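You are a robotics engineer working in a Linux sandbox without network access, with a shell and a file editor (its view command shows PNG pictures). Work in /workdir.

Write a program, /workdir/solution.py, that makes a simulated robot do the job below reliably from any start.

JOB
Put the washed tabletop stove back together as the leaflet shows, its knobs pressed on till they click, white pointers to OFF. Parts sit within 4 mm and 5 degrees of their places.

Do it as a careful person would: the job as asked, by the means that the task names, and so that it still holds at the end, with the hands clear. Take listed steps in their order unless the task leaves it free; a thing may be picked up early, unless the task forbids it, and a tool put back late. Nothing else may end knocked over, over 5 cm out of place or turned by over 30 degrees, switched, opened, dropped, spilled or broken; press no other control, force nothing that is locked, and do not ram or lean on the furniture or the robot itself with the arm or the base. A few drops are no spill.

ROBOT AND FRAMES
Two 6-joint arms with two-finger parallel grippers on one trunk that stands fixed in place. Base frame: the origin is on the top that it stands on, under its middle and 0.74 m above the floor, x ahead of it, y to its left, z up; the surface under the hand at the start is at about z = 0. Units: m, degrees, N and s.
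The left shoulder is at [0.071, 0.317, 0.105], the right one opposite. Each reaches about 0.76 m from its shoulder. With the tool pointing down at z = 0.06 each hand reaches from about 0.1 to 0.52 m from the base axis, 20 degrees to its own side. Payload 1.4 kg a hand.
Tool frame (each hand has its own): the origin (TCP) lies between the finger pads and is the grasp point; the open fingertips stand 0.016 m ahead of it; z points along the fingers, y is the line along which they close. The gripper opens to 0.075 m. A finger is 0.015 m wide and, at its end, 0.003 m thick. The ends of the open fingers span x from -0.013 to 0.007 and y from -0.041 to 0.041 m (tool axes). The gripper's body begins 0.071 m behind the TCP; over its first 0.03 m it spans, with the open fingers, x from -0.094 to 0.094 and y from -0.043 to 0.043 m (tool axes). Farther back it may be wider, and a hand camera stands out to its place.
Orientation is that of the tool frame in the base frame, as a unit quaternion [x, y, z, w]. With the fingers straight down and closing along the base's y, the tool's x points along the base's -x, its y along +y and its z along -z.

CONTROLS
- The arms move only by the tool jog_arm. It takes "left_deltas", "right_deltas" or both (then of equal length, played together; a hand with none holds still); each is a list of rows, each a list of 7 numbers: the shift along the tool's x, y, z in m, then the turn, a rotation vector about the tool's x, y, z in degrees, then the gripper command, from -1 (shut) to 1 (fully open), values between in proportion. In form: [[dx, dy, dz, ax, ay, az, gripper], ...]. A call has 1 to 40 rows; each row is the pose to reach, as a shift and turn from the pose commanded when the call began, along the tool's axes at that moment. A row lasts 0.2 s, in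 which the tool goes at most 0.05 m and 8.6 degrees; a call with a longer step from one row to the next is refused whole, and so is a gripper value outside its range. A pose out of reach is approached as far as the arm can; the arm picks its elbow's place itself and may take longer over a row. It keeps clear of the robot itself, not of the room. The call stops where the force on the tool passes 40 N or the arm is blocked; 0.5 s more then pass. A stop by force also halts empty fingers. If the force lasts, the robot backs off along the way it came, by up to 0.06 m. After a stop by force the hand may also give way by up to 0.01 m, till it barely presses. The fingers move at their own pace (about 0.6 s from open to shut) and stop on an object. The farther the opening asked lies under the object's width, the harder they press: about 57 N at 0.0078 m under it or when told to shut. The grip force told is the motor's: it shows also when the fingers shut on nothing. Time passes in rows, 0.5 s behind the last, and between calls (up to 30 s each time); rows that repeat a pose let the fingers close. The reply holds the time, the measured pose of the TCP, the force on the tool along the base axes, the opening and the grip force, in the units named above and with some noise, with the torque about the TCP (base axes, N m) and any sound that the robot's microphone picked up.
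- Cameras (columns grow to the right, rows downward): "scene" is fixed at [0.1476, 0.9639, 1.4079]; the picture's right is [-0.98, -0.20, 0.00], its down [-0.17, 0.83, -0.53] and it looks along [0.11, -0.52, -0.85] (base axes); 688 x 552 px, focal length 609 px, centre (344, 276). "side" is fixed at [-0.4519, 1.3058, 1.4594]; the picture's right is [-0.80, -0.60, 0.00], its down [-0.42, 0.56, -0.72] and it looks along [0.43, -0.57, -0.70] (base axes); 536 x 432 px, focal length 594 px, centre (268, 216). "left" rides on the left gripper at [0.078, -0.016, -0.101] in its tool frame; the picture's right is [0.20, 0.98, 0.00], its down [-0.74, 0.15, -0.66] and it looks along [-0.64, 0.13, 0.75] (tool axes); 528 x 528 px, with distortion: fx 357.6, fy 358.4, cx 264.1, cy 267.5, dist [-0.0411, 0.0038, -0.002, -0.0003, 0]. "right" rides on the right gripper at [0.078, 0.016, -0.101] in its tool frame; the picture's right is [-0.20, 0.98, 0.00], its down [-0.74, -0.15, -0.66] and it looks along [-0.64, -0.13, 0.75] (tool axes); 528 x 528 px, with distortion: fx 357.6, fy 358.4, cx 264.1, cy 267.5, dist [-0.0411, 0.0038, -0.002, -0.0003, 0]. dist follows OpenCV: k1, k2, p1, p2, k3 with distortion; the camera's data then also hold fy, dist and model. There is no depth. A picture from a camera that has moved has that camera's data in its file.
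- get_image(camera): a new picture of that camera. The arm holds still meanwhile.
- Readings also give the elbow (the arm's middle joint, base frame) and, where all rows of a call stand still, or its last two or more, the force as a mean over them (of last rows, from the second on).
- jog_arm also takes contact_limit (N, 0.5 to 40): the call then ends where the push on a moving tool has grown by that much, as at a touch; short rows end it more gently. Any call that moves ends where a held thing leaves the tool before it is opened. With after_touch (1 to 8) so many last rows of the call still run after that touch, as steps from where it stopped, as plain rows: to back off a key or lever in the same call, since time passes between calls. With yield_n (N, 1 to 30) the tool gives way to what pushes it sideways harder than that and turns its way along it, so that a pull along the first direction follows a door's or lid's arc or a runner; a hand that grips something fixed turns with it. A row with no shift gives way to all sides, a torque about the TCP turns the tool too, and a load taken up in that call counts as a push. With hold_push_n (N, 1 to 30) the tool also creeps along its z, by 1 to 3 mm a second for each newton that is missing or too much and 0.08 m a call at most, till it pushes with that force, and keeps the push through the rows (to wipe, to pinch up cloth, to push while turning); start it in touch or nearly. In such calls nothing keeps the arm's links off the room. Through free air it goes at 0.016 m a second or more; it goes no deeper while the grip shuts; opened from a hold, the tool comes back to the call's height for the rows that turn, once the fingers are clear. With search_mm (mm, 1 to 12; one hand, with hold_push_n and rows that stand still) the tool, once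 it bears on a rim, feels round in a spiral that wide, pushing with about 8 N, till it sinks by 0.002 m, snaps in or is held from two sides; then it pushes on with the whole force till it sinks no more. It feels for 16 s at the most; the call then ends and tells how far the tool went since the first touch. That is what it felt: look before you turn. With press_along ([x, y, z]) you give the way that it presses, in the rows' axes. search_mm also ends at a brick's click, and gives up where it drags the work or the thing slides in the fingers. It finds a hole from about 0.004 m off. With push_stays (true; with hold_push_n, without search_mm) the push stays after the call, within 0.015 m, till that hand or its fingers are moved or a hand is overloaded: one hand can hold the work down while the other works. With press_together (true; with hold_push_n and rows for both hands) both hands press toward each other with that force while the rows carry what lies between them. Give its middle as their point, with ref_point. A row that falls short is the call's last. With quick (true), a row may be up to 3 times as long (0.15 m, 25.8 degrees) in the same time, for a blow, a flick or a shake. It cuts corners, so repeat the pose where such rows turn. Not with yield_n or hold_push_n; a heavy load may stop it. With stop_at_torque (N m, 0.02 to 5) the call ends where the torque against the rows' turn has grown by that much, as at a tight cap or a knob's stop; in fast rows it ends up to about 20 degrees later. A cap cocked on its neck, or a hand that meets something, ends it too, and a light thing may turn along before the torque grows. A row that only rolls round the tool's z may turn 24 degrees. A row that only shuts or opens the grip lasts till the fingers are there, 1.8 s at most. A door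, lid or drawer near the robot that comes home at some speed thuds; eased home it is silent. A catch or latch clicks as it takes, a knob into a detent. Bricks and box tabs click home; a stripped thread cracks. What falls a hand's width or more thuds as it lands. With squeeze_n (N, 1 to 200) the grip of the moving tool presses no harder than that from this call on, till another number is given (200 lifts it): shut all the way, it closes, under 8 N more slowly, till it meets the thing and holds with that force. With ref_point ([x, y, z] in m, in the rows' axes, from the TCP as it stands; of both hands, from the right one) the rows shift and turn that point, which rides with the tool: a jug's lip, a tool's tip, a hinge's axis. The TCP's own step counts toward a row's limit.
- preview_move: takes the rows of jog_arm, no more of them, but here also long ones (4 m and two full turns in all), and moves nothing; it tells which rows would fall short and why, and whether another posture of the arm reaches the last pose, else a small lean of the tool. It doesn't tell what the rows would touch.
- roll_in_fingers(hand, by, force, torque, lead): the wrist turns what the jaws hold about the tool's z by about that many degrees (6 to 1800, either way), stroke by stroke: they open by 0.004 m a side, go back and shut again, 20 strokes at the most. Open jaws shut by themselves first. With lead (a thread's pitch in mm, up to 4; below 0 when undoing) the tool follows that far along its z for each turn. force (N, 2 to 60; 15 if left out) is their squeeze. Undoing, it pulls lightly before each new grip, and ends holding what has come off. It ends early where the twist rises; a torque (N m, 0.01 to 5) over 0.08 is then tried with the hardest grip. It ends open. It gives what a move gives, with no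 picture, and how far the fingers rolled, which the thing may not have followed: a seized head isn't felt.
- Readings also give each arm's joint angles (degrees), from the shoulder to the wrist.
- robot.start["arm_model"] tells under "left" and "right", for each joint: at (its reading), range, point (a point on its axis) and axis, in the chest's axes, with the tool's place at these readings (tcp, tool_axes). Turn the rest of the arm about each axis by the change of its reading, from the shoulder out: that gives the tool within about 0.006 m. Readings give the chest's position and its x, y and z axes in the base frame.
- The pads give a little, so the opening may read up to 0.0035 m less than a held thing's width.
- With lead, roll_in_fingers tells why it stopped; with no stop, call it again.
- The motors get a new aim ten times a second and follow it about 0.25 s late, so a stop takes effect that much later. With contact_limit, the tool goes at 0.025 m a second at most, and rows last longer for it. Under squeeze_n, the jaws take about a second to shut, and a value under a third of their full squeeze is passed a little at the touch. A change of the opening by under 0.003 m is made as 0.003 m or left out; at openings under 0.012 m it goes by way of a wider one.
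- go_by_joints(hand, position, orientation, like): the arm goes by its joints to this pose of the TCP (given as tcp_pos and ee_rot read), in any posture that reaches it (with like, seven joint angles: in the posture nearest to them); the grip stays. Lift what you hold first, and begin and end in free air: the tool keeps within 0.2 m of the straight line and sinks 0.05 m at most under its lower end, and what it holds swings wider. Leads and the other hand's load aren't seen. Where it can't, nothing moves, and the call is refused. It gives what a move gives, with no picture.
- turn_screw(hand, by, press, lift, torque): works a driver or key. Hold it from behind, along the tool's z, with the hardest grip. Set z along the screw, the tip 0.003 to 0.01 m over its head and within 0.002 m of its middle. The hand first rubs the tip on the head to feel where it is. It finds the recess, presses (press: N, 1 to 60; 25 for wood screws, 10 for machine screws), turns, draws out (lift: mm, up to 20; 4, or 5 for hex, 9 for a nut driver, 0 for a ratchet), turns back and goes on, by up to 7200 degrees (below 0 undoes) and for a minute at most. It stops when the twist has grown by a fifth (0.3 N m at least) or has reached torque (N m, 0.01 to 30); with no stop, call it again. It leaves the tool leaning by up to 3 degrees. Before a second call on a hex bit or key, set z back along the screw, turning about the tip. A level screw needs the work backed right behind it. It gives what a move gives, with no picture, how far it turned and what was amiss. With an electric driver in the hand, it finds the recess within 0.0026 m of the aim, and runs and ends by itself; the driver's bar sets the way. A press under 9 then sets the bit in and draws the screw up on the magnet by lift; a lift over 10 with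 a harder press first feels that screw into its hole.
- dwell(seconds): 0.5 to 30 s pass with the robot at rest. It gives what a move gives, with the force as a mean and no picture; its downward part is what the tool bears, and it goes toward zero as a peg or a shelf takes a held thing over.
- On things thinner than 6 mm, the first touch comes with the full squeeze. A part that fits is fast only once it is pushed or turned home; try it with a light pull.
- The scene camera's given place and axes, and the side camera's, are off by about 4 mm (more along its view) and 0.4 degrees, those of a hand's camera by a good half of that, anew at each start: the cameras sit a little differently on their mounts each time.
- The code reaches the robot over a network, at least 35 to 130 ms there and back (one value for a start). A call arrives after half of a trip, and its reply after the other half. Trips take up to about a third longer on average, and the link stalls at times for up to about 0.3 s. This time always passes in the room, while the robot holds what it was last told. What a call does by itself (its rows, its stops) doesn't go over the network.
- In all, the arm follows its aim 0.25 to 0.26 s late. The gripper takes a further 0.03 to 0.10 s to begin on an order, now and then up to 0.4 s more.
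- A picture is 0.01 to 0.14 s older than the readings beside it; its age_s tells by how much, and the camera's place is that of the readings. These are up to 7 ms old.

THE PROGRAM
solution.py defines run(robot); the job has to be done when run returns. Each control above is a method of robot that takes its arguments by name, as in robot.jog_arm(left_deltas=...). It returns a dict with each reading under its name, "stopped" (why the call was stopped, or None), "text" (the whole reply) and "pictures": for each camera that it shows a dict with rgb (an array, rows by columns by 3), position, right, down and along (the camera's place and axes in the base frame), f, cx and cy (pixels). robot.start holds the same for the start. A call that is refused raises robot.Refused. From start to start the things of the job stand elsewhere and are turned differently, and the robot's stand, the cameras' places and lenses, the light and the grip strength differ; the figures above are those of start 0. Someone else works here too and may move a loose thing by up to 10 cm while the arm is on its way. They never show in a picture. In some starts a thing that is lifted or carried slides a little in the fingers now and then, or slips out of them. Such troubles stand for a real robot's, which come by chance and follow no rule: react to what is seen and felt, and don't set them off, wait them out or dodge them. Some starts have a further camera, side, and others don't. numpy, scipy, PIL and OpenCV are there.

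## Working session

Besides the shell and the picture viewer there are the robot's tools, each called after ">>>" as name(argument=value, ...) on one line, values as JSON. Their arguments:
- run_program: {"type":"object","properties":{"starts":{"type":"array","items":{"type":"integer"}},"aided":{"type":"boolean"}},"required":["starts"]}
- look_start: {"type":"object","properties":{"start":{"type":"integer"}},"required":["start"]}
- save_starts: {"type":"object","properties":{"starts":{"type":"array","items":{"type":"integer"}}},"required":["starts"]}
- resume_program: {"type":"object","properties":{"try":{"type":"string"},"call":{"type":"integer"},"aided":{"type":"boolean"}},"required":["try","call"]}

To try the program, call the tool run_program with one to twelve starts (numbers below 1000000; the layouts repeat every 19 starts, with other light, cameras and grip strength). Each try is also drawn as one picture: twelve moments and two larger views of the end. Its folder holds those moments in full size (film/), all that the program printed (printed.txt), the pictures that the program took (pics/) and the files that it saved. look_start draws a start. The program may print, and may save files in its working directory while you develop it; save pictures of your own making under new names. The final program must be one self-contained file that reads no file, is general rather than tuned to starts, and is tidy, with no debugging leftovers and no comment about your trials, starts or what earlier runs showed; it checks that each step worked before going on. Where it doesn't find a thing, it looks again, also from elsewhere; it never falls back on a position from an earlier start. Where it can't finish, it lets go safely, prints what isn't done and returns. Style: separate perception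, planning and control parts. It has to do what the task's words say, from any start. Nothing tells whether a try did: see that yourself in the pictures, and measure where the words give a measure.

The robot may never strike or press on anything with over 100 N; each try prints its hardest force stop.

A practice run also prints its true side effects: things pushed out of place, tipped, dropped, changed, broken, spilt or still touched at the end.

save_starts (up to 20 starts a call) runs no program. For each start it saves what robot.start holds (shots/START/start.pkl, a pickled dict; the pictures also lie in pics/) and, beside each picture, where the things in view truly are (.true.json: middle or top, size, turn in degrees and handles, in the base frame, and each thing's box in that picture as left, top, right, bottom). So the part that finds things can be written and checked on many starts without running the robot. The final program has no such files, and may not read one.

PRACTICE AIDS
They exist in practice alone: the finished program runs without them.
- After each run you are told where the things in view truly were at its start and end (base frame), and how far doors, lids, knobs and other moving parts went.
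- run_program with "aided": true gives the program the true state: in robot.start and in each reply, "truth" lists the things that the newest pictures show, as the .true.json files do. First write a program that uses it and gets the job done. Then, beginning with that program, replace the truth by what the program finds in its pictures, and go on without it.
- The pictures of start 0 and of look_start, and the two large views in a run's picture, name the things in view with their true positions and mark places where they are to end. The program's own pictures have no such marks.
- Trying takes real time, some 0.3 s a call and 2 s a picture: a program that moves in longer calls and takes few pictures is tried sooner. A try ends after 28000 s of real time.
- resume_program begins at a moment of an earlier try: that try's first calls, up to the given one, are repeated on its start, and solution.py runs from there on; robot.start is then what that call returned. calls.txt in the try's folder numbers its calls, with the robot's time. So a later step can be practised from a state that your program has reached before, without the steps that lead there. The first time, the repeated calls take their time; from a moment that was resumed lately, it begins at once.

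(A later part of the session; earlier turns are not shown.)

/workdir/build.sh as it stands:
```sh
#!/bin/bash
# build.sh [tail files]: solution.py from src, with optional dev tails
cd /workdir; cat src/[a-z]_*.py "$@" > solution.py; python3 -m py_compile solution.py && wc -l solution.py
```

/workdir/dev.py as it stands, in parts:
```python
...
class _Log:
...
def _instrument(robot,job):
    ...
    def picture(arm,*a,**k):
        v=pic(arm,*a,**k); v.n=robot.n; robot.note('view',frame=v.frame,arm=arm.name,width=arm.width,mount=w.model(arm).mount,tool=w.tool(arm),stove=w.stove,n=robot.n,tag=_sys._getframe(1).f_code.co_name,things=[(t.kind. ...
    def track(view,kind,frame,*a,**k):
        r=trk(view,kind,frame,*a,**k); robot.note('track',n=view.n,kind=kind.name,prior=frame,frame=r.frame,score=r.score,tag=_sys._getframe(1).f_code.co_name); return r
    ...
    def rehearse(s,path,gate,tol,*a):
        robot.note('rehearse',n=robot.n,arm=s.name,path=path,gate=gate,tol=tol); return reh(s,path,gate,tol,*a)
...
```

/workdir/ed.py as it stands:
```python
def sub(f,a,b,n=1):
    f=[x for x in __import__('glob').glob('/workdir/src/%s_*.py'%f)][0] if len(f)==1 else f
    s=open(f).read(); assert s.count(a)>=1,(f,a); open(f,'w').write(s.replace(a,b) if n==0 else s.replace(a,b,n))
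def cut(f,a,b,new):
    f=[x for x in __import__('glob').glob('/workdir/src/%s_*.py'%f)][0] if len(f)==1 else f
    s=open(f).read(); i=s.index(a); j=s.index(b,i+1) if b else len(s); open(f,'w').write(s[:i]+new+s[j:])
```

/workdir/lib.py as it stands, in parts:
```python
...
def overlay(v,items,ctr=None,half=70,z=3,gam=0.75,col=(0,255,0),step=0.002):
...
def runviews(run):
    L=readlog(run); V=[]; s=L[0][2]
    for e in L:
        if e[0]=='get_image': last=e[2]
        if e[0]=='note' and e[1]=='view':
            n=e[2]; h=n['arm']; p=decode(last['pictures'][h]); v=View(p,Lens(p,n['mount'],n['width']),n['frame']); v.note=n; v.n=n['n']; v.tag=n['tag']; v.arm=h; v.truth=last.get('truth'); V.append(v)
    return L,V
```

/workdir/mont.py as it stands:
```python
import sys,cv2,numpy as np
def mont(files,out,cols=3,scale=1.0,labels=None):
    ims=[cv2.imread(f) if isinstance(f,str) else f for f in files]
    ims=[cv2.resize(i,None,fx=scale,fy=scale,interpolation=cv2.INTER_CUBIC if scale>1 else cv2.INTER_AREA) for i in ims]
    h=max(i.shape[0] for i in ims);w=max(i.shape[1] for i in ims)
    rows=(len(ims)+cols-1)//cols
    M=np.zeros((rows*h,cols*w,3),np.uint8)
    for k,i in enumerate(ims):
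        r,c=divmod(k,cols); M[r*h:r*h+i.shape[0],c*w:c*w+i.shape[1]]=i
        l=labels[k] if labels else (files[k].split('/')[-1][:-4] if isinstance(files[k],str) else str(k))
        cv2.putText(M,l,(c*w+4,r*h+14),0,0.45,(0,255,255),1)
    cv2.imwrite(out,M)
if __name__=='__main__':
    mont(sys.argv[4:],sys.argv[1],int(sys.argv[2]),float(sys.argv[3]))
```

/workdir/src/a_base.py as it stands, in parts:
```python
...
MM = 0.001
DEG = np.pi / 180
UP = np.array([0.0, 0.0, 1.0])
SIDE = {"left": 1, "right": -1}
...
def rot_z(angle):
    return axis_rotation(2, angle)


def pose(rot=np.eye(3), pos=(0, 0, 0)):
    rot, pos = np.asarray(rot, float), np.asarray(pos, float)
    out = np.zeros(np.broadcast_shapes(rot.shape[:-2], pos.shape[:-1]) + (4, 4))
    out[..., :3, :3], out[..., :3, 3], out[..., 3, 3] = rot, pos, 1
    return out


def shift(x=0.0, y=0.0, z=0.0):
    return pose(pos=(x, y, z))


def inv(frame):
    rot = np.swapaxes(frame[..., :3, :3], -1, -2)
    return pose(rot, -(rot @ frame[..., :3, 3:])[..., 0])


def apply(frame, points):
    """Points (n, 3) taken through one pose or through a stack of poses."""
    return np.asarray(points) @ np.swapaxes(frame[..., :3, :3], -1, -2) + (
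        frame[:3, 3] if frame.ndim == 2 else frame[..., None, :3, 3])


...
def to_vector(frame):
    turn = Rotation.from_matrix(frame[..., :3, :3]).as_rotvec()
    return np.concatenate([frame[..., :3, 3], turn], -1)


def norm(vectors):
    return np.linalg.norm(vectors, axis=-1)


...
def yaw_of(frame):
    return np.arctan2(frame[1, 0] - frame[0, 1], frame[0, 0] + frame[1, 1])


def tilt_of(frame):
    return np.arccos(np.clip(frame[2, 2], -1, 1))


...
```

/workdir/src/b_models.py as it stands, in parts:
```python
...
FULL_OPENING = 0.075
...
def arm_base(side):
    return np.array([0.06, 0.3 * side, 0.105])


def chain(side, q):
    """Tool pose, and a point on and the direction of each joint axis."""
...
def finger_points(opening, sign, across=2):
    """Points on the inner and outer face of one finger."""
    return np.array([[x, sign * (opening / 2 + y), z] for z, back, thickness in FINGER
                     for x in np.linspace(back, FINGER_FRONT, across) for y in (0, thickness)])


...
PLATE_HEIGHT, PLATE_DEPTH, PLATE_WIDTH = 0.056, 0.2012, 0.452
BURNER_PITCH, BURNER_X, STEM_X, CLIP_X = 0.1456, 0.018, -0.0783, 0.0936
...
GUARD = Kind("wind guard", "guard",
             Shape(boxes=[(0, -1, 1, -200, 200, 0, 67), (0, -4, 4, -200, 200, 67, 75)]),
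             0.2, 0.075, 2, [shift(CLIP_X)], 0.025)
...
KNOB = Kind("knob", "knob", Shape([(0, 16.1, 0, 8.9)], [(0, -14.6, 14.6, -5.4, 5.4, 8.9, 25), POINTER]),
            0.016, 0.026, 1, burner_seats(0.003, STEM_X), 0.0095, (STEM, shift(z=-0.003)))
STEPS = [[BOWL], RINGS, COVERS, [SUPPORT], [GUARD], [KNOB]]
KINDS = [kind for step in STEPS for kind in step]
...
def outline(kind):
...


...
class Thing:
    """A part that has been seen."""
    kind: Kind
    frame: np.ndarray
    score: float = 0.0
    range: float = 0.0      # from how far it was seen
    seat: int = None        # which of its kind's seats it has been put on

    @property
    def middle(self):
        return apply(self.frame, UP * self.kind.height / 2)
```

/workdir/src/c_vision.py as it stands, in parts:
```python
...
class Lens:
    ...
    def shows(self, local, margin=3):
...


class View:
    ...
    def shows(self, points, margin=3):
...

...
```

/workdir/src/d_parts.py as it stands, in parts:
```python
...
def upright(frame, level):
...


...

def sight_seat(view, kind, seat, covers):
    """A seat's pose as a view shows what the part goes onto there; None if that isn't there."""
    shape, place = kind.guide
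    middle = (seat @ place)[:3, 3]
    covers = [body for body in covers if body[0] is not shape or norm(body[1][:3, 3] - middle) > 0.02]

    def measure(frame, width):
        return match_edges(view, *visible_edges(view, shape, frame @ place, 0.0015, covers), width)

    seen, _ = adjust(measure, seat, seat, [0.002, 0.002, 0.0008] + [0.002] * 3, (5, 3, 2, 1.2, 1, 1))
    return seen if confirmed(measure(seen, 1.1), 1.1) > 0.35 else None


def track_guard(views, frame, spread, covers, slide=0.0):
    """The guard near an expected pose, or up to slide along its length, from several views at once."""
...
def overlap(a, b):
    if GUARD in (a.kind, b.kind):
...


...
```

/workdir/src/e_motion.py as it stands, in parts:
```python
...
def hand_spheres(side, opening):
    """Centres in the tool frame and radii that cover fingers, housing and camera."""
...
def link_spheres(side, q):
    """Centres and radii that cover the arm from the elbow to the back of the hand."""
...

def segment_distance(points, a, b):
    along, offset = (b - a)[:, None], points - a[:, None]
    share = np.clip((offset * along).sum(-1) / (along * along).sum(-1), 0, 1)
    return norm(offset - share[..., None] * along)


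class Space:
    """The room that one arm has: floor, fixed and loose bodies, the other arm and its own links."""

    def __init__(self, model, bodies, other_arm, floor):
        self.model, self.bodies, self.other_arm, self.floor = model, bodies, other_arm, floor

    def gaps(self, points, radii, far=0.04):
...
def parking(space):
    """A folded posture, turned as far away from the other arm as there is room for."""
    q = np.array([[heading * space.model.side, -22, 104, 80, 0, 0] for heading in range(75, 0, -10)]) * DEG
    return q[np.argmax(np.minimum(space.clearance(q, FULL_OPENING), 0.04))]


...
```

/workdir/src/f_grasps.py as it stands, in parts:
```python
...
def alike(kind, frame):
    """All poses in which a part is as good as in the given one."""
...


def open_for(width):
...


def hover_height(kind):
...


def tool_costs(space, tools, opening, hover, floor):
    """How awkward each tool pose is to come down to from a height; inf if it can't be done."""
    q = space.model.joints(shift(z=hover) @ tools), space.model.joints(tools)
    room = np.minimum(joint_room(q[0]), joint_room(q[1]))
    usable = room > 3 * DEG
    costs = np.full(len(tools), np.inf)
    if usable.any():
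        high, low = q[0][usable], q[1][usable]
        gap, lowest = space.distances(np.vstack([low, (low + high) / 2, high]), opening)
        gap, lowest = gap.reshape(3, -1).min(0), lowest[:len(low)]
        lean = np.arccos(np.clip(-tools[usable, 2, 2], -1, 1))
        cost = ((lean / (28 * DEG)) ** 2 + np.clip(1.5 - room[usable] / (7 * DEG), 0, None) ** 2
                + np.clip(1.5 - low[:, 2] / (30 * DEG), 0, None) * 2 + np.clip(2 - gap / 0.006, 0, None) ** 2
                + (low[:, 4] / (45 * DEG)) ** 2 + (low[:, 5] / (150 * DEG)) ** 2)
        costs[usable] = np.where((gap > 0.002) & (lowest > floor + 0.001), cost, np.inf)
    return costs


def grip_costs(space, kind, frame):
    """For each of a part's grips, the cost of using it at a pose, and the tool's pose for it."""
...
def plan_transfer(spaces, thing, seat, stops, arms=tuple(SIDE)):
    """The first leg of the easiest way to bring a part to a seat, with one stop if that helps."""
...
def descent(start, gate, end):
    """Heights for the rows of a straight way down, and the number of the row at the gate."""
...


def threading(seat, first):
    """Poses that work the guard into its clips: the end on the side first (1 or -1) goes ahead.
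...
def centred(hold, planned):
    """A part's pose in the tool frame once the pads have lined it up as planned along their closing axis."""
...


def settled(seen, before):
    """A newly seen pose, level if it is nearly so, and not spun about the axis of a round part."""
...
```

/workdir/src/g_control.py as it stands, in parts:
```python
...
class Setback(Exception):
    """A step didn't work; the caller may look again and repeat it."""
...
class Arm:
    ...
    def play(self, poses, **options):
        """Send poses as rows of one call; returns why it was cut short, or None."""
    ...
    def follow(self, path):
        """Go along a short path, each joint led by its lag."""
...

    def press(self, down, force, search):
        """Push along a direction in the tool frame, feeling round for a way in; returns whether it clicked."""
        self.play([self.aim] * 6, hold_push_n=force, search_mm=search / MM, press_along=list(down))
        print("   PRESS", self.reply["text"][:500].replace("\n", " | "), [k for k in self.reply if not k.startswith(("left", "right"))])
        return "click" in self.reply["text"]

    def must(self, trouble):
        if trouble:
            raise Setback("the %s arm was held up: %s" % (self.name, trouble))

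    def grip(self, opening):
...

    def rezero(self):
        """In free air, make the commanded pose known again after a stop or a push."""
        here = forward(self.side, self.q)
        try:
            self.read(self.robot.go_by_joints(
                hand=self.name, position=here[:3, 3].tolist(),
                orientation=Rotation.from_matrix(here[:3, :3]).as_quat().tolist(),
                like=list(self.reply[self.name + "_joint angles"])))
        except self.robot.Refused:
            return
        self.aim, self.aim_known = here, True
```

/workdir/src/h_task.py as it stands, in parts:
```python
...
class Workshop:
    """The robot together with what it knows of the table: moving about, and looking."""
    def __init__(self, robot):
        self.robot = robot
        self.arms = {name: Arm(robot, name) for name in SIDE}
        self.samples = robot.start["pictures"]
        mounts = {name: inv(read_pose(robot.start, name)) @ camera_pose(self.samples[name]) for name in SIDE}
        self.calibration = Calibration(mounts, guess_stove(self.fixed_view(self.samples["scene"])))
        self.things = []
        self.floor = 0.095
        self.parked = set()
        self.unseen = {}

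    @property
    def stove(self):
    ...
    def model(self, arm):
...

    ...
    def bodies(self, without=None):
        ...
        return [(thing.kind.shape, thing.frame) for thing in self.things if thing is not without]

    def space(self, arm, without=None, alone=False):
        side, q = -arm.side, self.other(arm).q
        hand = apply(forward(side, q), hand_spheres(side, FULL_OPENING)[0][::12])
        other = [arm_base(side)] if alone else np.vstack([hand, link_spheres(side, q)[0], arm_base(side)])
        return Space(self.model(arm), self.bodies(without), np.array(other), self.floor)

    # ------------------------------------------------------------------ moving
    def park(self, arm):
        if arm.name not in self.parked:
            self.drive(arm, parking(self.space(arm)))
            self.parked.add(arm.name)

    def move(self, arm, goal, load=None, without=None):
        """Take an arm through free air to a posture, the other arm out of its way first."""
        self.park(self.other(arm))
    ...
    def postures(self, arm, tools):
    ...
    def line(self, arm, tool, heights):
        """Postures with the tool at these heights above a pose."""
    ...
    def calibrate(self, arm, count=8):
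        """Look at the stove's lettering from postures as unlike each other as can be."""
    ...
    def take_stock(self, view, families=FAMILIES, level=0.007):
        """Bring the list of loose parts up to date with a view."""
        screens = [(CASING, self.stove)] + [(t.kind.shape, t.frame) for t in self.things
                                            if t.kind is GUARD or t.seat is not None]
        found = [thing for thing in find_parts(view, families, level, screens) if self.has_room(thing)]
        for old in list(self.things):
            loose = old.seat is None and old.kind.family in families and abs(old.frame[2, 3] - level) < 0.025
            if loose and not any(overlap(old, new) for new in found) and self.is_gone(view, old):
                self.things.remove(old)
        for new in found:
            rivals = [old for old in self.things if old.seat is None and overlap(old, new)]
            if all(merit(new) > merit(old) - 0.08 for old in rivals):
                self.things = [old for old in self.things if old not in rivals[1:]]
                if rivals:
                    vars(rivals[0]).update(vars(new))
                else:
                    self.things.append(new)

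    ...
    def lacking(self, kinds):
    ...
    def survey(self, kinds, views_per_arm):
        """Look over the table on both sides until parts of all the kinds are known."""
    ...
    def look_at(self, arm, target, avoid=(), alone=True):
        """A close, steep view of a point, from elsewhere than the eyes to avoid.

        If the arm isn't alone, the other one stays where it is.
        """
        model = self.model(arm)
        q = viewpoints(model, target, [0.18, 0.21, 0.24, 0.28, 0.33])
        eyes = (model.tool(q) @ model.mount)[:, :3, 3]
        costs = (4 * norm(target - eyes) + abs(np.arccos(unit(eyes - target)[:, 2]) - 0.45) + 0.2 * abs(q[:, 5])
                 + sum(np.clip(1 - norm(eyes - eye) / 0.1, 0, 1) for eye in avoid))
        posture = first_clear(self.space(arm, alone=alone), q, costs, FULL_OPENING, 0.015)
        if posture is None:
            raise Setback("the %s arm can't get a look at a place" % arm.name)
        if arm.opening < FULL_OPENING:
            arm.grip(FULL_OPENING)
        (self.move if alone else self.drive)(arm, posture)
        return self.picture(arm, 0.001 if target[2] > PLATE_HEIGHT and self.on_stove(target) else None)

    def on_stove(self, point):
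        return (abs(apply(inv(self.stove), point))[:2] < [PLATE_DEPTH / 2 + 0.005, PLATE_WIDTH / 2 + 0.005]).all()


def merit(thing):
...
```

```bash
cd /workdir; export OMP_NUM_THREADS=1; cat > src/i_job.py <<'E'


@dataclasses.dataclass
class Load:
    """A part in a hand."""
    thing: Thing
    hold: np.ndarray        # its pose in the tool frame
    width: float
    origin: np.ndarray      # where it was taken from


class Handler:
    """Picks parts up and sets them down with one arm, checking each move by sight and feel."""

    def __init__(self, shop, arm):
        self.shop, self.arm = shop, arm

    def rise(self, kind):
        self.arm.follow(self.shop.line(self.arm, self.shop.tool(self.arm), np.linspace(0, hover_height(kind), 8)))

    def let_go(self, kind, width):
        self.arm.grip(open_for(width))
        self.rise(kind)

    def hover_over(self, thing, plan):
        """Go over a part and fit the planned grip to a picture from there; returns how far that moved it."""
        shop, arm, kind = self.shop, self.arm, thing.kind
        arm.open_wide()
        shop.move(arm, shop.postures(arm, shift(z=hover_height(kind)) @ plan.tool))
        spread = [0.005, 0.001, 0.003, 0.003, 0.03, 0.02] if kind is GUARD else [0.005] * 3 + [0.04] * 3
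        seen = track(shop.picture(arm), kind, thing.frame, spread, shop.bodies(thing), 12)
        print("   under", round(seen.score, 2), show(inv(thing.frame) @ seen.frame))
        if seen.score < 0.5:
            thing.doubtful = True
            raise Setback("the %s isn't under the hand" % kind.name)
        frame, moved = settled(seen, thing.frame), norm(seen.middle - thing.middle)
        plan.tool, thing.frame = frame @ inv(thing.frame) @ plan.tool, frame
        return moved

    def pick(self, thing, plan):
        shop, arm, kind = self.shop, self.arm, thing.kind
        tip = apply(inv(thing.frame) @ plan.tool, finger_points(plan.width, 1))[:, 2].min()
        heights, gate = descent(hover_height(kind), kind.height - tip + 0.005, 0)
        arm.grip(open_for(plan.width))
        rows = arm.rehearse(shop.line(arm, plan.tool, heights), gate, 0.0015)
        thing.doubtful = True
        trouble = arm.run(np.vstack([rows, rows[-1]]))
        short = (inv(plan.tool) @ shop.tool(arm))[:3, 3]
        print("   reach", short * 1e3)
        if trouble or norm(short) > 0.006:
            self.rise(kind)
            raise Setback("the fingers didn't get down to the %s" % kind.name)
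        arm.grip(0)
        if not arm.holds(plan.width):
            self.let_go(kind, plan.width)
            raise Setback("the fingers missed the %s (%.4f)" % (kind.name, arm.width))
        hold = centred(inv(shop.tool(arm)) @ thing.frame, inv(plan.tool) @ thing.frame)
        return Load(thing, hold, plan.width, thing.frame)

    def see_hold(self, load):
        """Take a picture, and measure in it how the part lies in the fingers."""
        arm, thing = self.arm, load.thing
        if not arm.holds(load.width):
            raise Setback("the %s has slipped out" % thing.kind.name)
        view, tool = self.shop.picture(arm), self.shop.tool(arm)
        seen = track_held(view, thing.kind, tool, load.hold)
        print("   hold", round(seen.score, 2), show(inv(tool @ load.hold) @ seen.frame))
        if seen.score < 0.4:
            raise Setback("the %s can't be made out in the hand" % thing.kind.name)
        thing.frame, load.hold = seen.frame, inv(tool) @ seen.frame
        return view

    def carry(self, load, place):
        """Take the load over a place; returns that place, turned as suits the hand best."""
        shop, arm, kind = self.shop, self.arm, load.thing.kind
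        targets = alike(kind, place)
        costs = tool_costs(shop.space(arm, load.thing, alone=True), targets @ inv(load.hold),
                           open_for(load.width), hover_height(kind), 0)
        if not np.isfinite(costs.min()):
            raise Setback("the %s can't be set down as it is held" % kind.name)
        target = targets[costs.argmin()]
        hover = shop.postures(arm, shift(z=hover_height(kind)) @ target @ inv(load.hold))
        shop.move(arm, hover, apply(load.hold, outline(kind)), load.thing)
        return target

    def lower(self, load, target, lead):
        """Bring the load straight down until it rests."""
        heights, gate = descent(hover_height(load.thing.kind), lead + 0.005, -0.003)
        rows = self.arm.rehearse(self.shop.line(self.arm, target @ inv(load.hold), heights), gate, 0.0006)
        self.arm.must(self.arm.run(np.vstack([rows, rows[-1]])))

    def height_over(self, load, target):
        print("   down", show(inv(target) @ self.shop.tool(self.arm) @ load.hold))
        return (self.shop.tool(self.arm) @ load.hold - target)[2, 3]

    def set_down(self, load, place):
        """Put the load on a free place; returns the pose that was aimed at."""
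        target = self.carry(load, place)
        self.see_hold(load)
        self.lower(load, target, 0.002)
        self.let_go(load.thing.kind, load.width)
        return target

    def insert(self, load, seat):
        """Bring the load home on a seat and let go; returns the seat as the hand's camera has it."""
        kind = load.thing.kind
        for attempt in range(4):
            target = self.carry(load, seat)
            view = self.see_hold(load)
            if kind.guide:
                seen = sight_seat(view, kind, target, self.shop.bodies())
                print("   seat", None if seen is None else (seen - target)[:3, 3] * 1e3)
                target = target if seen is None else seen
            if self.thread(load, target, view) if kind is GUARD else self.slip_on(load, target, attempt):
                self.let_go(kind, load.width)
                return target
            self.rise(kind)
        raise Setback("the %s doesn't go home" % kind.name)

    def slip_on(self, load, target, attempt):
        """Lower a round part over its guide, feeling for it if it catches; knobs are pressed till they click."""
        kind = load.thing.kind
        self.lower(load, target, kind.lead)
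        down, reach = -self.shop.tool(self.arm)[2, :3], 0.003 + 0.001 * attempt
        if kind is KNOB:
            self.height_over(load, target)
            clicked = self.arm.has_clicked() or self.arm.press(down, 20 + 3 * attempt, reach)
            self.height_over(load, target)
            return clicked
        if self.height_over(load, target) > HOME:
            self.arm.press(down, 6, reach)
            return self.height_over(load, target) < HOME
        return True

    def thread(self, load, target, view):
        """Work the guard into its clips, after the other hand has had a look at its end."""
        shop, arm, helper, thing = self.shop, self.arm, self.shop.other(self.arm), load.thing
        views = [view, shop.look_at(helper, apply(shop.stove, [CLIP_X - 0.02, 0.17 * helper.side, 0.04]), alone=False)]
        seen = track_guard(views, thing.frame, [0.002, 0.005, 0.004, 0.05, 0.01, 0.01], shop.bodies(thing), 0.05)
        print("   both", round(seen.score, 2), show(inv(thing.frame) @ seen.frame))
        if seen.score < 0.45:
            return False
        thing.frame, load.hold = seen.frame, inv(shop.tool(arm)) @ seen.frame
        poses, gate = threading(target, helper.side)
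        path = shop.postures(arm, poses @ inv(load.hold))
        arm.must(arm.run(arm.rehearse(path[:gate + 4], gate, 0.0007)[:gate + 2]))
        arm.follow(path[gate:])
        return self.height_over(load, target) < 0.005

    def unload(self, load, places):
        """After a setback, get the hand empty: put the part on one of the places, if it is still held."""
        arm, thing = self.arm, load.thing
        for place in places:
            if arm.holds(load.width, 0.02):
                try:
                    thing.frame = self.set_down(load, place)
                    return
                except Setback as setback:
                    print("Setback:", setback)
        thing.frame = self.shop.beneath(self.shop.tool(arm) @ load.hold)
        arm.grip(open_for(load.width))


class Assembly:
    """Puts the parts on the stove, step by step as the leaflet shows."""
    PATIENCE = 9    # transfers that may be begun for one seat

    def __init__(self, robot):
        self.shop = Workshop(robot)
        self.hands = {name: Handler(self.shop, arm) for name, arm in self.shop.arms.items()}

    def prepare(self):
        shop = self.shop
        for arm in sorted(shop.arms.values(), key=lambda arm: abs(shop.tool(arm)[1, 3])):
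            shop.park(arm)
        for arm in shop.arms.values():
            if not shop.calibrate(arm):
                raise Setback("the %s camera doesn't find the stove" % arm.name)
        shop.survey(KINDS, 8)
        shop.floor = 0.06

    def build(self, steps=STEPS):
        for kinds in steps:
            for kind, seat in self.far_to_near(kinds):
                self.fill(kind, seat)

    def open_seats(self, kinds):
        taken = [(thing.kind, thing.seat) for thing in self.shop.things]
        return [(kind, k) for kind in kinds for k in range(len(kind.seats)) if (kind, k) not in taken]

    def loose(self, kind):
        return [thing for thing in self.shop.things if thing.kind is kind and thing.seat is None]

    def far_to_near(self, kinds):
        """The open seats, farthest from where the parts lie first, so that the nearer ones can serve as stops."""
        supply = np.mean([thing.middle for kind in kinds for thing in self.loose(kind)] or [np.zeros(3)], 0)
        return sorted(self.open_seats(kinds), key=lambda seat: -norm(
            (self.shop.stove @ seat[0].seats[seat[1]])[:3, 3] - supply))

    def stops(self, thing, seat):
        """Where a part may be set down on its way."""
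        kind = thing.kind
        if kind.family in ("bowl", "support"):
            places = [kind.seats[k] for _, k in self.open_seats([kind]) if k != seat]
        else:
            places = [pose(rot_z(yaw * DEG), (-0.066, y * BURNER_PITCH, 0)) for y in (-0.5, 0.5)
                      for yaw in range(0, 360, 45 if kind is KNOB else 360) if kind is not GUARD]
        places = [self.shop.stove @ place for place in places]
        return [place for place in places if not any(
            other.seat is None and overlap(other, Thing(kind, place)) for other in self.shop.things)]

    def plan(self, thing, seat, arms=tuple(SIDE)):
        spaces = {name: self.shop.space(arm, thing, alone=True) for name, arm in self.shop.arms.items()}
        return plan_transfer(spaces, thing, self.shop.stove @ thing.kind.seats[seat], self.stops(thing, seat), arms)

    def fill(self, kind, seat):
        """Get a part onto a seat, looking again and starting over after each setback."""
        for _ in range(self.PATIENCE):
            try:
                self.transfer(kind, seat)
            except Setback as setback:
                print("Setback:", setback)
            if (kind, seat) not in self.open_seats([kind]):
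                return
        raise Setback("no %s could be put on" % kind.name)

    def choose(self, kind, seat):
        """The part to move next and the hand for it; what lies on the stove goes first."""
        shop = self.shop
        for thing in self.loose(kind):
            if thing.doubtful:
                shop.locate(thing, shop.nearest_arm(thing.middle))
        if len(self.loose(kind)) < len(self.open_seats([kind])):
            shop.search(kind)
        things = [thing for thing in self.loose(kind) if shop.on_stove(thing.middle)] or self.loose(kind)
        plans = [(plan.cost, plan.arm, thing) for thing in things for plan in [self.plan(thing, seat)] if plan]
        if not plans:
            for thing in things:
                thing.doubtful = True
            raise Setback("no %s is within reach" % kind.name)
        _, name, thing = min(plans, key=lambda option: option[0])
        return thing, self.hands[name]

    def line_up(self, hand, thing, seat):
        """Hover over a part until a picture from there confirms the grip that is planned."""
        for _ in range(4):
            plan = self.plan(thing, seat, [hand.arm.name])
            if plan is None:
                raise Setback("the %s can't be gripped" % thing.kind.name)
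            self.shop.tried.append(plan.tool)
            if hand.hover_over(thing, plan) < 0.008:
                return plan
        raise Setback("the %s doesn't hold still in the pictures" % thing.kind.name)

    def transfer(self, kind, seat):
        """Move one part one leg of its way to a seat."""
        shop = self.shop
        thing, hand = self.choose(kind, seat)
        if not shop.on_stove(thing.middle):
            shop.locate(thing, hand.arm)
        if thing not in self.loose(kind):
            raise Setback("the %s isn't where it was" % kind.name)
        plan = self.line_up(hand, thing, seat)
        print(" >", kind.name, seat, plan.arm, "final" if plan.final else "stop", "cost %.1f" % plan.cost, "lean %.0f" % (np.arccos(-plan.tool[2, 2]) / DEG))
        load = hand.pick(thing, plan)
        shop.tried.pop()
        try:
            hand.rise(kind)
            hand.see_hold(load)
            guided = plan.final or kind.family in ("bowl", "support")
            thing.frame = (hand.insert if guided else hand.set_down)(load, plan.target)
        except Setback:
            shop.tried.append(shop.tool(hand.arm))
            hand.unload(load, self.stops(thing, seat)[:1] + [load.origin])
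            raise
        self.check(hand.arm, thing, seat if plan.final else None)

    def check(self, arm, thing, seat):
        """See whether a part rests where it was put; if that is its seat, it counts as done."""
        shop, kind = self.shop, thing.kind
        arm.open_wide()
        if kind is GUARD:
            ends = [apply(shop.stove, [CLIP_X - 0.02, 0.17 * looker.side, 0.04]) for looker in shop.arms.values()]
            views = [shop.look_at(shop.nearest_arm(end), end) for end in ends]
            seen = track_guard(views, thing.frame, [0.005, 0.003, 0.005, 0.04, 0.05, 0.03], shop.bodies(thing))
        else:
            seen = track(shop.picture(arm), kind, thing.frame, [0.003] * 3 + [0.1] * 3, shop.bodies(thing), 8)
        print("   rests", round(seen.score, 2), show(inv(thing.frame) @ seen.frame))
        if not rests_at(seen, thing.frame):
            raise Setback("the %s doesn't rest as it should" % kind.name)
        thing.doubtful, thing.seat = False, seat
        if seat is not None:
            thing.frame = shop.stove @ kind.seats[seat]


def show(f):
    return (to_vector(f) * ([1e3] * 3 + [1 / DEG] * 3)).round(1)
E
python3 - <<'E'
from ed import *
sub('b','''    seat: int = None        # which of its kind's seats it has been put on
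''','''    seat: int = None        # which of its kind's seats it has been put on
    doubtful: bool = False  # it may no longer be where it was seen
''')
sub('b','STEPS = [','HOME = 0.003    # a part that stops higher than this over its seat has caught on something\nSTEPS = [')
sub('d','def sight_seat(','''def track_held(view, kind, tool, hold):
    """A part in the fingers, where it may have slid along the pads or turned between them."""
    frame = tool @ hold
    if kind is GUARD:
        return track(view, kind, frame, [0.001] * 3 + [0.01] * 3, [], 8)
    return track(view, kind, frame, [0.002] * 3 + [0.04] * 3, [], 8)


def rests_at(seen, target):
    """Whether a part that has been seen lies at a pose, as far as a picture can tell."""
    off = inv(target) @ seen.frame
    if seen.kind is GUARD:
        ends = np.array([[0, -0.19, 0], [0, 0.19, 0]])
        return seen.score > 0.45 and (abs(apply(off, ends) - ends) < [0.004, 0.005, 0.006]).all()
    turned = abs(yaw_of(off)) > 4.5 * DEG and seen.kind.turns
    return (seen.score > 0.5 and norm(off[:2, 3]) < 0.0045 and abs(off[2, 3]) < HOME
            and tilt_of(off) < 4.5 * DEG and not turned)


def sight_seat(''')
sub('e','''    def __init__(self, model, bodies, other_arm, floor):
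        self.model, self.bodies, self.other_arm, self.floor = model, bodies, other_arm, floor
''','''    def __init__(self, model, bodies, other_arm, floor, tried=()):
        self.model, self.bodies, self.other_arm, self.floor = model, bodies, other_arm, floor
        self.tried = tried      # tool poses that have led to setbacks
''')
sub('e','[heading * space.model.side, -22, 104, 80, 0, 0]','[heading * space.model.side, -8, 94, 78, 0, 0]')
sub('e','def segment_distance(','''def arm_points(side, q):
    """Points spread over a whole arm."""
    tool, joints, _ = chain(side, q)
    return np.vstack([np.linspace(joints[0], joints[2], 4), link_spheres(side, q)[0],
                      apply(tool, hand_spheres(side, FULL_OPENING)[0][::12])])


def segment_distance(''')
sub('f','''        costs[usable] = np.where((gap > 0.002) & (lowest > floor + 0.001), cost, np.inf)
''','''        costs[usable] = np.where((gap > 0.002) & (lowest > floor + 0.001), cost, np.inf)
    for tried in space.tried:
        apart = norm((tools - tried)[:, :3, 3]) / 0.08 + norm((tools - tried)[:, :3, :3].reshape(-1, 9)) / 0.6
        costs += 2 * np.clip(1 - apart / 2, 0, None)
''')
cut('g','    def press(','    def must(','''    def press(self, down, force, reach):
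        """Push along a direction in the tool frame, feeling round for a way in; returns whether it clicked."""
        self.play([self.aim] * 6, hold_push_n=force, search_mm=reach / MM, press_along=list(down))
        print("   press", self.reply["stopped"], self.reply.get("heard"))
        return self.has_clicked()

    def has_clicked(self):
        return any(sound in str(self.reply.get("heard")) for sound in ("snap", "click"))

''')
sub('g','''    def rezero(self):''','''    def open_wide(self):
        if self.opening < FULL_OPENING:
            self.grip(FULL_OPENING)

    def holds(self, width, slack=0.004):
        """Whether the shut fingers have something of about this width between them."""
        return self.opening == 0 and self.width > 0.0008 and abs(self.width - width) < slack

    def rezero(self):''')
cut('h','    def space(self','    # ------------------------------------------------------------------ moving','''    def space(self, arm, without=None, alone=False):
        """The room that an arm has; if it is to be alone, with the other arm taken as parked."""
        other = self.other(arm)
        q = parking(self.space(other)) if alone and other.name not in self.parked else other.q
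        return Space(self.model(arm), self.bodies(without), arm_points(other.side, q), self.floor, self.tried)

    def nearest_arm(self, point):
        return min(self.arms.values(), key=lambda arm: norm(point - arm_base(arm.side)))

    def beneath(self, frame):
        """Where a part would lie if it fell straight down."""
        return upright(frame, PLATE_HEIGHT if self.on_stove(frame[:3, 3]) else 0.007)

''')
sub('h','''        self.unseen = {}
''','''        self.unseen = {}
        self.tried = []
''')
sub('h','''        if arm.opening < FULL_OPENING:
            arm.grip(FULL_OPENING)
''','''        arm.open_wide()
''')
sub('h','''    def on_stove(self, point):''','''    def locate(self, thing, arm):
        """Look closely where a part is believed to be; it is struck off the list if it isn't there."""
        if thing.kind is GUARD:
            views = [self.look_at(arm, apply(thing.frame, [0, y, GUARD.height])) for y in (-0.2, 0.2)]
            seen = track_guard(views, thing.frame, [0.004, 0.005, 0.002, 0.005, 0.03, 0.02], self.bodies(thing), 0.08)
            print("   guard", seen.frame[:3, 3] * 1e3, seen.score)
            thing.frame, thing.doubtful = seen.frame, seen.score < 0.45
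        else:
            thing.doubtful = True
            view = self.look_at(arm, thing.middle)
            self.take_stock(view)
            if self.on_stove(thing.middle):
                self.take_stock(view, [thing.kind.family], PLATE_HEIGHT)
        if thing.doubtful and thing in self.things:
            self.things.remove(thing)

    def search(self, kind):
        """Look for a missing part, on the stove and round it."""
        self.survey([kind], 6)

    def on_stove(self, point):''')
sub('h','''            rivals = [old for old in self.things if old.seat is None and overlap(old, new)]
            if all(merit(new) > merit(old) - 0.08 for old in rivals):''','''            if any(old.seat is not None and old.kind.family == new.kind.family and overlap(old, new)
                   for old in self.things):
                continue
            rivals = [old for old in self.things if old.seat is None and overlap(old, new)]
            if all(old.doubtful or merit(new) > merit(old) - 0.08 for old in rivals):''')
E
cat > tail4.py <<'E'
def run(robot):
    robot=_Log(robot); t0=_tm.process_time(); job=Assembly(robot); w=job.shop; np.set_printoptions(precision=1,suppress=True,linewidth=150)
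    out=open('dev.txt','w'); real=print
    def pr(*a):
        real('%3d'%robot.n,*a,file=out,flush=True)
        if not str(a[0]).startswith(' '): real(robot.n,*a)
    globals()['print']=pr
    _instrument(robot,job)
    try:
        job.prepare(); print(' lacking',[k.name for k in w.lacking(KINDS)],len(w.things))
        job.build()
    except Exception: print(_tb.format_exc(limit=-2))
    print('cpu',round(_tm.process_time()-t0),'clock',robot.clock)
E
./build.sh dev.py tail4.py
```

```text
2151 solution.py
```

>>> run_program(starts=[56,28,45,46], aided=true)

```text
start 56: the program ran to its end; ended at 1113 s after 470 calls; force stops 0; side effects: none; picture: runs/013_start56/film.png
truly, at the start (base frame, m): green tabletop stove middle [0.327, 0.0, 0.04], turned -88.0 degrees; drip bowl middle [0.485, -0.381, 0.017], turned -141.0 degrees; large flame ring middle [0.465, 0.375, 0.019], turned -90.0 degrees; large flame cover middle [0.268, -0.393, 0.017], turned 55.0 degrees; pot support middle [0.34, 0.5, 0.033], turned -90.0 degrees; drip bowl middle [0.496, -0.568, 0.017], turned -161.0 degrees; small flame ring middle [0.558, 0.306, 0.019], turned -104.0 degrees; small flame cover middle [0.34, -0.594, 0.017], turned 74.0 degrees; pot support middle [0.349, 0.352, 0.033], turned 175.0 degrees; drip bowl middle [0.206, -0.6, 0.017], turned -31.0 degrees; medium flame ring middle [0.465, 0.298, 0.019], turned -90.0 degrees; medium flame cover middle [0.342, -0.487, 0.017], turned 67.0 degrees; pot support middle [0.551, 0.525, 0.033], turned 152.0 degrees; wind guard middle [0.34, -0.29, 0.048], turned 4.0 degrees; red stove knob middle [0.175, 0.537, 0.018], turned -150.0 degrees; red stove knob middle [0.178, 0.437, 0.019], turned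 105.0 degrees
truly, at the end (base frame, m): green tabletop stove middle [0.327, 0.0, 0.04], turned -88.0 degrees; drip bowl middle [0.333, 0.146, 0.062], turned -71.0 degrees; large flame ring middle [0.331, 0.145, 0.076], turned -134.0 degrees; large flame cover middle [0.332, 0.145, 0.085], turned 118.0 degrees; pot support middle [0.34, 0.5, 0.033], turned -90.0 degrees; drip bowl middle [0.343, -0.145, 0.062], turned -153.0 degrees; small flame ring middle [0.338, 0.001, 0.076], turned -152.0 degrees; small flame cover middle [0.338, 0.0, 0.085], turned 165.0 degrees; pot support middle [0.275, 0.323, 0.033], turned 174.0 degrees; drip bowl middle [0.338, 0.0, 0.062], turned 71.0 degrees; medium flame ring middle [0.343, -0.145, 0.076], turned -148.0 degrees; medium flame cover middle [0.342, -0.487, 0.017], turned 67.0 degrees; pot support middle [0.551, 0.525, 0.033], turned 152.0 degrees; wind guard middle [0.34, -0.29, 0.048], turned 4.0 degrees; red stove knob middle [0.175, 0.537, 0.018], turned -150.0 degrees; red stove knob middle [0.178, 0.437, 0.019], turned 105.0 degrees
287 Setback: the small flame cover doesn't rest as it should
315 Setback: no small flame cover is within reach
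334 Setback: no small flame cover is within reach
353 Setback: no small flame cover is within reach
378 Setback: no small flame cover is within reach
403 Setback: no small flame cover is within reach
420 Setback: no small flame cover is within reach
445 Setback: no small flame cover is within reach
470 Setback: no small flame cover is within reach
470 Traceback (most recent call last):
  File "solution.py", line 1996, in build
    self.fill(kind, seat)
    ~~~~~~~~~^^^^^^^^^^^^
  File "solution.py", line 2036, in fill
    raise Setback("no %s could be put on" % kind.name)
<run_path>.Setback: no small flame cover could be put on

470 cpu 142 clock 1113.3

start 28: the program ran to its end; ended at 1272 s after 481 calls; force stops 0; side effects: none; picture: runs/013_start28/film.png
truly, at the start (base frame, m): green tabletop stove middle [0.27, 0.05, 0.04], turned -90.0 degrees; drip bowl middle [0.486, -0.31, 0.017], turned 140.0 degrees; large flame ring middle [0.491, 0.318, 0.019], turned 29.0 degrees; large flame cover middle [0.336, -0.291, 0.017], turned -116.0 degrees; pot support middle [0.237, 0.584, 0.033], turned 135.0 degrees; drip bowl middle [0.407, -0.542, 0.016], turned -143.0 degrees; small flame ring middle [0.531, 0.415, 0.015], turned 89.0 degrees; small flame cover middle [0.243, -0.355, 0.017], turned -89.0 degrees; pot support middle [0.274, 0.357, 0.033], turned 87.0 degrees; drip bowl middle [0.218, -0.476, 0.017], turned -149.0 degrees; medium flame ring middle [0.397, 0.436, 0.019], turned -55.0 degrees; medium flame cover middle [0.212, -0.285, 0.017], turned -89.0 degrees; pot support middle [0.485, 0.601, 0.031], turned -16.0 degrees; wind guard middle [0.346, -0.219, 0.048], turned 1.0 degrees; red stove knob middle [0.113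, 0.519, 0.013], turned -83.0 degrees; red stove knob middle [0.115, 0.444, 0.013], turned -65.0 degrees
truly, at the end (base frame, m): green tabletop stove middle [0.27, 0.05, 0.04], turned -90.0 degrees; drip bowl middle [0.282, 0.051, 0.062], turned -163.0 degrees; large flame ring middle [0.282, 0.195, 0.076], turned 9.0 degrees; large flame cover middle [0.282, 0.195, 0.085], turned -114.0 degrees; pot support middle [0.237, 0.584, 0.033], turned 135.0 degrees; drip bowl middle [0.28, 0.195, 0.062], turned -28.0 degrees; small flame ring middle [0.281, 0.05, 0.076], turned 38.0 degrees; small flame cover middle [0.281, 0.05, 0.085], turned -8.0 degrees; pot support middle [0.274, 0.357, 0.033], turned 87.0 degrees; drip bowl middle [0.281, -0.094, 0.062], turned -57.0 degrees; medium flame ring middle [0.281, -0.095, 0.076], turned -144.0 degrees; medium flame cover middle [0.212, -0.285, 0.017], turned -89.0 degrees; pot support middle [0.485, 0.601, 0.031], turned -16.0 degrees; wind guard middle [0.346, -0.219, 0.048], turned 1.0 degrees; red stove knob middle [0.113, 0.519, 0.013], turned -83.0 degrees; red stove knob middle [0.115, 0.444, 0.013], turned -65.0 degrees
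287 Setback: the small flame cover doesn't rest as it should
316 Setback: no small flame cover is within reach
335 Setback: no small flame cover is within reach
360 Setback: no small flame cover is within reach
385 Setback: no small flame cover is within reach
410 Setback: no small flame cover is within reach
435 Setback: no small flame cover is within reach
460 Setback: no small flame cover is within reach
481 Setback: no small flame cover is within reach
481 Traceback (most recent call last):
  File "solution.py", line 1996, in build
    self.fill(kind, seat)
    ~~~~~~~~~^^^^^^^^^^^^
  File "solution.py", line 2036, in fill
    raise Setback("no %s could be put on" % kind.name)
<run_path>.Setback: no small flame cover could be put on

481 cpu 157 clock 1272.1

start 45: the program ran to its end; ended at 1162 s after 479 calls; force stops 0; side effects: none; picture: runs/013_start45/film.png
truly, at the start (base frame, m): green tabletop stove middle [0.32, 0.1, 0.04], turned -90.0 degrees; drip bowl middle [0.553, -0.271, 0.017], turned -96.0 degrees; large flame ring middle [0.473, 0.477, 0.019], turned -90.0 degrees; large flame cover middle [0.336, -0.239, 0.017], turned -179.0 degrees; pot support middle [0.373, 0.639, 0.033], turned -5.0 degrees; drip bowl middle [0.516, -0.451, 0.017], turned -107.0 degrees; small flame ring middle [0.545, 0.4, 0.019], turned 82.0 degrees; small flame cover middle [0.28, -0.312, 0.017], turned -91.0 degrees; pot support middle [0.368, 0.418, 0.033], turned -87.0 degrees; drip bowl middle [0.238, -0.505, 0.015], turned -129.0 degrees; medium flame ring middle [0.473, 0.4, 0.019], turned -90.0 degrees; medium flame cover middle [0.354, -0.34, 0.017], turned -68.0 degrees; pot support middle [0.543, 0.608, 0.033], turned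 -69.0 degrees; wind guard middle [0.388, -0.18, 0.048], turned -1.0 degrees; red stove knob middle [0.226, 0.488, 0.023], turned -94.0 degrees; red stove knob middle [0.147, 0.494, 0.013], turned 97.0 degrees
truly, at the end (base frame, m): green tabletop stove middle [0.32, 0.1, 0.04], turned -90.0 degrees; drip bowl middle [0.332, 0.101, 0.062], turned -55.0 degrees; large flame ring middle [0.331, 0.245, 0.076], turned -120.0 degrees; large flame cover middle [0.331, 0.245, 0.085], turned 71.0 degrees; pot support middle [0.373, 0.639, 0.033], turned -5.0 degrees; drip bowl middle [0.33, -0.046, 0.062], turned -53.0 degrees; small flame ring middle [0.331, 0.1, 0.076], turned 32.0 degrees; small flame cover middle [0.28, -0.312, 0.017], turned -91.0 degrees; pot support middle [0.368, 0.418, 0.033], turned -87.0 degrees; drip bowl middle [0.33, 0.246, 0.062], turned 34.0 degrees; medium flame ring middle [0.331, -0.045, 0.076], turned -170.0 degrees; medium flame cover middle [0.354, -0.34, 0.017], turned -68.0 degrees; pot support middle [0.543, 0.608, 0.033], turned -69.0 degrees; wind guard middle [0.388, -0.18, 0.048], turned -1.0 degrees; red stove knob middle [0.226, 0.488, 0.023], turned -94.0 degrees; red stove knob middle [0.147, 0.494, 0.013], turned 97.0 degrees
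67 Setback: the drip bowl isn't under the hand
solution.py:2075: RuntimeWarning: invalid value encountered in arccos
  print(" >", kind.name, seat, plan.arm, "final" if plan.final else "stop", "cost %.1f" % plan.cost, "lean %.0f" % (np.arccos(-plan.tool[2, 2]) / DEG))
310 Setback: the large flame cover doesn't rest as it should
337 Setback: no large flame cover is within reach
360 Setback: no large flame cover is within reach
379 Setback: no large flame cover is within reach
404 Setback: no large flame cover is within reach
429 Setback: no large flame cover is within reach
454 Setback: no large flame cover is within reach
479 Setback: no large flame cover is within reach
479 Traceback (most recent call last):
  File "solution.py", line 1996, in build
    self.fill(kind, seat)
    ~~~~~~~~~^^^^^^^^^^^^
  File "solution.py", line 2036, in fill
    raise Setback("no %s could be put on" % kind.name)
<run_path>.Setback: no large flame cover could be put on

479 cpu 143 clock 1162.2

start 46: the program ran to its end; ended at 674 s after 287 calls; force stops 0; side effects: none; picture: runs/013_start46/film.png
truly, at the start (base frame, m): green tabletop stove middle [0.316, 0.103, 0.04], turned -88.0 degrees; drip bowl middle [0.465, -0.37, 0.017], turned -90.0 degrees; large flame ring middle [0.465, 0.475, 0.019], turned -90.0 degrees; large flame cover middle [0.354, -0.255, 0.017], turned 9.0 degrees; pot support middle [0.333, 0.67, 0.033], turned 91.0 degrees; drip bowl middle [0.496, -0.518, 0.017], turned -174.0 degrees; small flame ring middle [0.554, 0.366, 0.019], turned -6.0 degrees; small flame cover middle [0.265, -0.333, 0.017], turned -135.0 degrees; pot support middle [0.34, 0.44, 0.033], turned -90.0 degrees; drip bowl middle [0.222, -0.459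, 0.017], turned 20.0 degrees; medium flame ring middle [0.575, 0.475, 0.017], turned -110.0 degrees; medium flame cover middle [0.259, -0.264, 0.017], turned -89.0 degrees; pot support middle [0.54, 0.644, 0.032], turned -60.0 degrees; wind guard middle [0.393, -0.199, 0.048], turned 1.0 degrees; red stove knob middle [0.181, 0.578, 0.019], turned -36.0 degrees; red stove knob middle [0.137, 0.515, 0.013], turned -124.0 degrees
truly, at the end (base frame, m): green tabletop stove middle [0.316, 0.103, 0.04], turned -88.0 degrees; drip bowl middle [0.334, -0.042, 0.062], turned 2.0 degrees; large flame ring middle [0.465, 0.475, 0.019], turned -90.0 degrees; large flame cover middle [0.354, -0.255, 0.017], turned 9.0 degrees; pot support middle [0.333, 0.67, 0.033], turned 91.0 degrees; drip bowl middle [0.322, 0.25, 0.062], turned -29.0 degrees; small flame ring middle [0.554, 0.366, 0.019], turned -6.0 degrees; small flame cover middle [0.265, -0.333, 0.017], turned -135.0 degrees; pot support middle [0.34, 0.44, 0.033], turned -90.0 degrees; drip bowl middle [0.329, 0.104, 0.062], turned 127.0 degrees; medium flame ring middle [0.575, 0.475, 0.017], turned -110.0 degrees; medium flame cover middle [0.259, -0.264, 0.017], turned -89.0 degrees; pot support middle [0.54, 0.644, 0.032], turned -60.0 degrees; wind guard middle [0.393, -0.199, 0.048], turned 1.0 degrees; red stove knob middle [0.181, 0.578, 0.019], turned -36.0 degrees; red stove knob middle [0.137, 0.515, 0.013], turned -124.0 degrees
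180 Setback: no medium flame ring is within reach
183 Setback: no medium flame ring is within reach
210 Setback: no medium flame ring is within reach
235 Setback: no medium flame ring is within reach
237 Setback: no medium flame ring is within reach
239 Setback: no medium flame ring is within reach
241 Setback: no medium flame ring is within reach
268 Setback: no medium flame ring is within reach
287 Setback: no medium flame ring is within reach
287 Traceback (most recent call last):
  File "solution.py", line 1996, in build
    self.fill(kind, seat)
    ~~~~~~~~~^^^^^^^^^^^^
  File "solution.py", line 2036, in fill
    raise Setback("no %s could be put on" % kind.name)
<run_path>.Setback: no medium flame ring could be put on

287 cpu 104 clock 674.1
```

```bash
cd /workdir; export OMP_NUM_THREADS=1; for s in 56 28 45; do grep -E " >|rests|press|Setback" runs/013_start$s/dev.txt | head -19 | paste -sd' ' | sed 's/ [0-9]*  >/\n>/g' | tr -s ' ' | cut -c1-220; done; cat > t.py <<'E'
from lib import *
K={k.name:k for k in KINDS}; ims=[]
for run in('013_start56','013_start28','013_start45'):
  L,V=runviews(run); T={e[2]['n']:e[2] for e in L if e[0]=='note' and e[1]=='track'}
  for v in V:
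    if v.tag=='check' and 'cover' in T[v.n]['kind']:
      t=T[v.n]; ims.append(overlay(v,[(K[t['kind']].shape,t['prior'],(0,255,0)),(K[t['kind']].shape,t['frame'],(0,0,255))],ctr=t['prior'][:3,3]+UP*0.005,half=95,z=2.6,step=0.003))
mont(ims,'v/a.png',3)
E
python3 t.py
```

```text
> drip bowl 0 right final cost 3.6 lean 24 95 rests 0.68 [-0.6 0.1 -0.1 0.3 -1.3 0.6] 
> drip bowl 1 right final cost 2.0 lean 8 121 rests 0.73 [ 0. -0.2 -2. 0. -1.1 -0.1]
> drip bowl 2 right final cost 2.1 lean 8 147 rests 0.77 [-0.7 0.6 -0.4 -0.3 0.4 -0.3]
> medium flame ring 0 left final cost 1.9 lean 24 174 rests 0.89 [-1.6 1.1 0.1 0.2 0.4 -0.1]
> small flame ring 0 left final cost 0.8 lean 16 206 rests 0.89 [-0.5 -0.2 0.8 0.2 0.8 0.1]
> large flame ring 0 left final cost 0.2 lean 0 225 press stopped in row 6 (left hand): it sank and bears again, or is held from two sides; the commanded pose is now the measured one None 228 rests 0.89 [-0.3 -2.2 1.1 1.
> large flame cover 0 right final cost 3.4 lean 30 255 rests 0.86 [ 0.5 -0.5 -0.9 0.1 0.3 0. ]
> small flame cover 0 right final cost 0.8 lean 16 287 rests 0.7 [-0.9 0.6 -0.9 -5.3 -6.7 -0. ] 287 Setback: the small flame cover doesn't rest as it should 315 Setback: no small flame cover is within reach

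> drip bowl 0 right final cost 3.3 lean 16 102 rests 0.64 [-1.3 0.7 0.8 -0.1 -1.2 0.9]
> drip bowl 1 right final cost 2.0 lean 8 128 rests 0.68 [ 0.9 -0.9 -0.4 1.4 -1.2 -0.5]
> drip bowl 2 right final cost 1.8 lean 0 156 rests 0.69 [-0.9 -0.4 -0. 0.2 -2.2 -0.2]
> medium flame ring 0 left final cost 0.8 lean 16 183 rests 0.92 [-2. 0.9 0.5 0.8 0.2 -0.1]
> small flame ring 0 left final cost 3.5 lean 18 209 rests 0.92 [0.1 0.1 0.3 0. 0.5 0. ]
> large flame ring 0 left final cost 3.3 lean 24 234 rests 0.92 [-0.8 -1.2 1.5 -0.2 0.1 0. ]
> large flame cover 0 right final cost 3.8 lean 30 261 rests 0.89 [-0.2 1.2 -0.8 -0.1 0.2 0.2]
> small flame cover 0 right final cost 0.8 lean 8 287 rests 0.75 [-0. -1.3 -0.2 -5.1 -7.4 -0. ] 287 Setback: the small flame cover doesn't rest as it should 316 Setback: no small flame cover is within reach 335 Setback: 
 67 Setback: the drip bowl isn't under the hand 
> drip bowl 0 right stop cost 5.5 lean 0 95 rests 0.78 [-0.8 0.3 0.2 -1.7 -0.5 0.7] 
> drip bowl 0 left final cost 3.2 lean 8 124 rests 0.71 [ 1.2 -1. -1. 0. -0.2 -0.5]
> drip bowl 1 right final cost 2.6 lean 16 149 rests 0.75 [ 0.5 -0.5 -0.9 0. 0.2 -0.1]
> drip bowl 2 right final cost 2.0 lean 8 177 rests 0.8 [-0.9 -0. -1.2 0.2 0.1 -0.4]
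> medium flame ring 0 left final cost 0.8 lean 16 204 rests 0.92 [-0.2 0.5 0.1 0.3 0.7 -0.1]
> small flame ring 0 left final cost 0.8 lean 16 236 rests 0.9 [-0.8 1.3 0.5 0.2 0.6 0.1]
> large flame ring 0 left final cost 0.3 lean 8 257 rests 0.91 [-1.1 -0.8 1.2 -0.2 0.6 0. ]
> large flame cover 0 right stop cost 4.9 lean nan 284 rests 0.89 [-0.6 1.9 0.3 0.5 -0. 0. ]
> large flame cover 0 left final cost 2.1 lean 0 310 rests 0.67 [-1. 0. -2.4 4.2 1.9 0. ]
```

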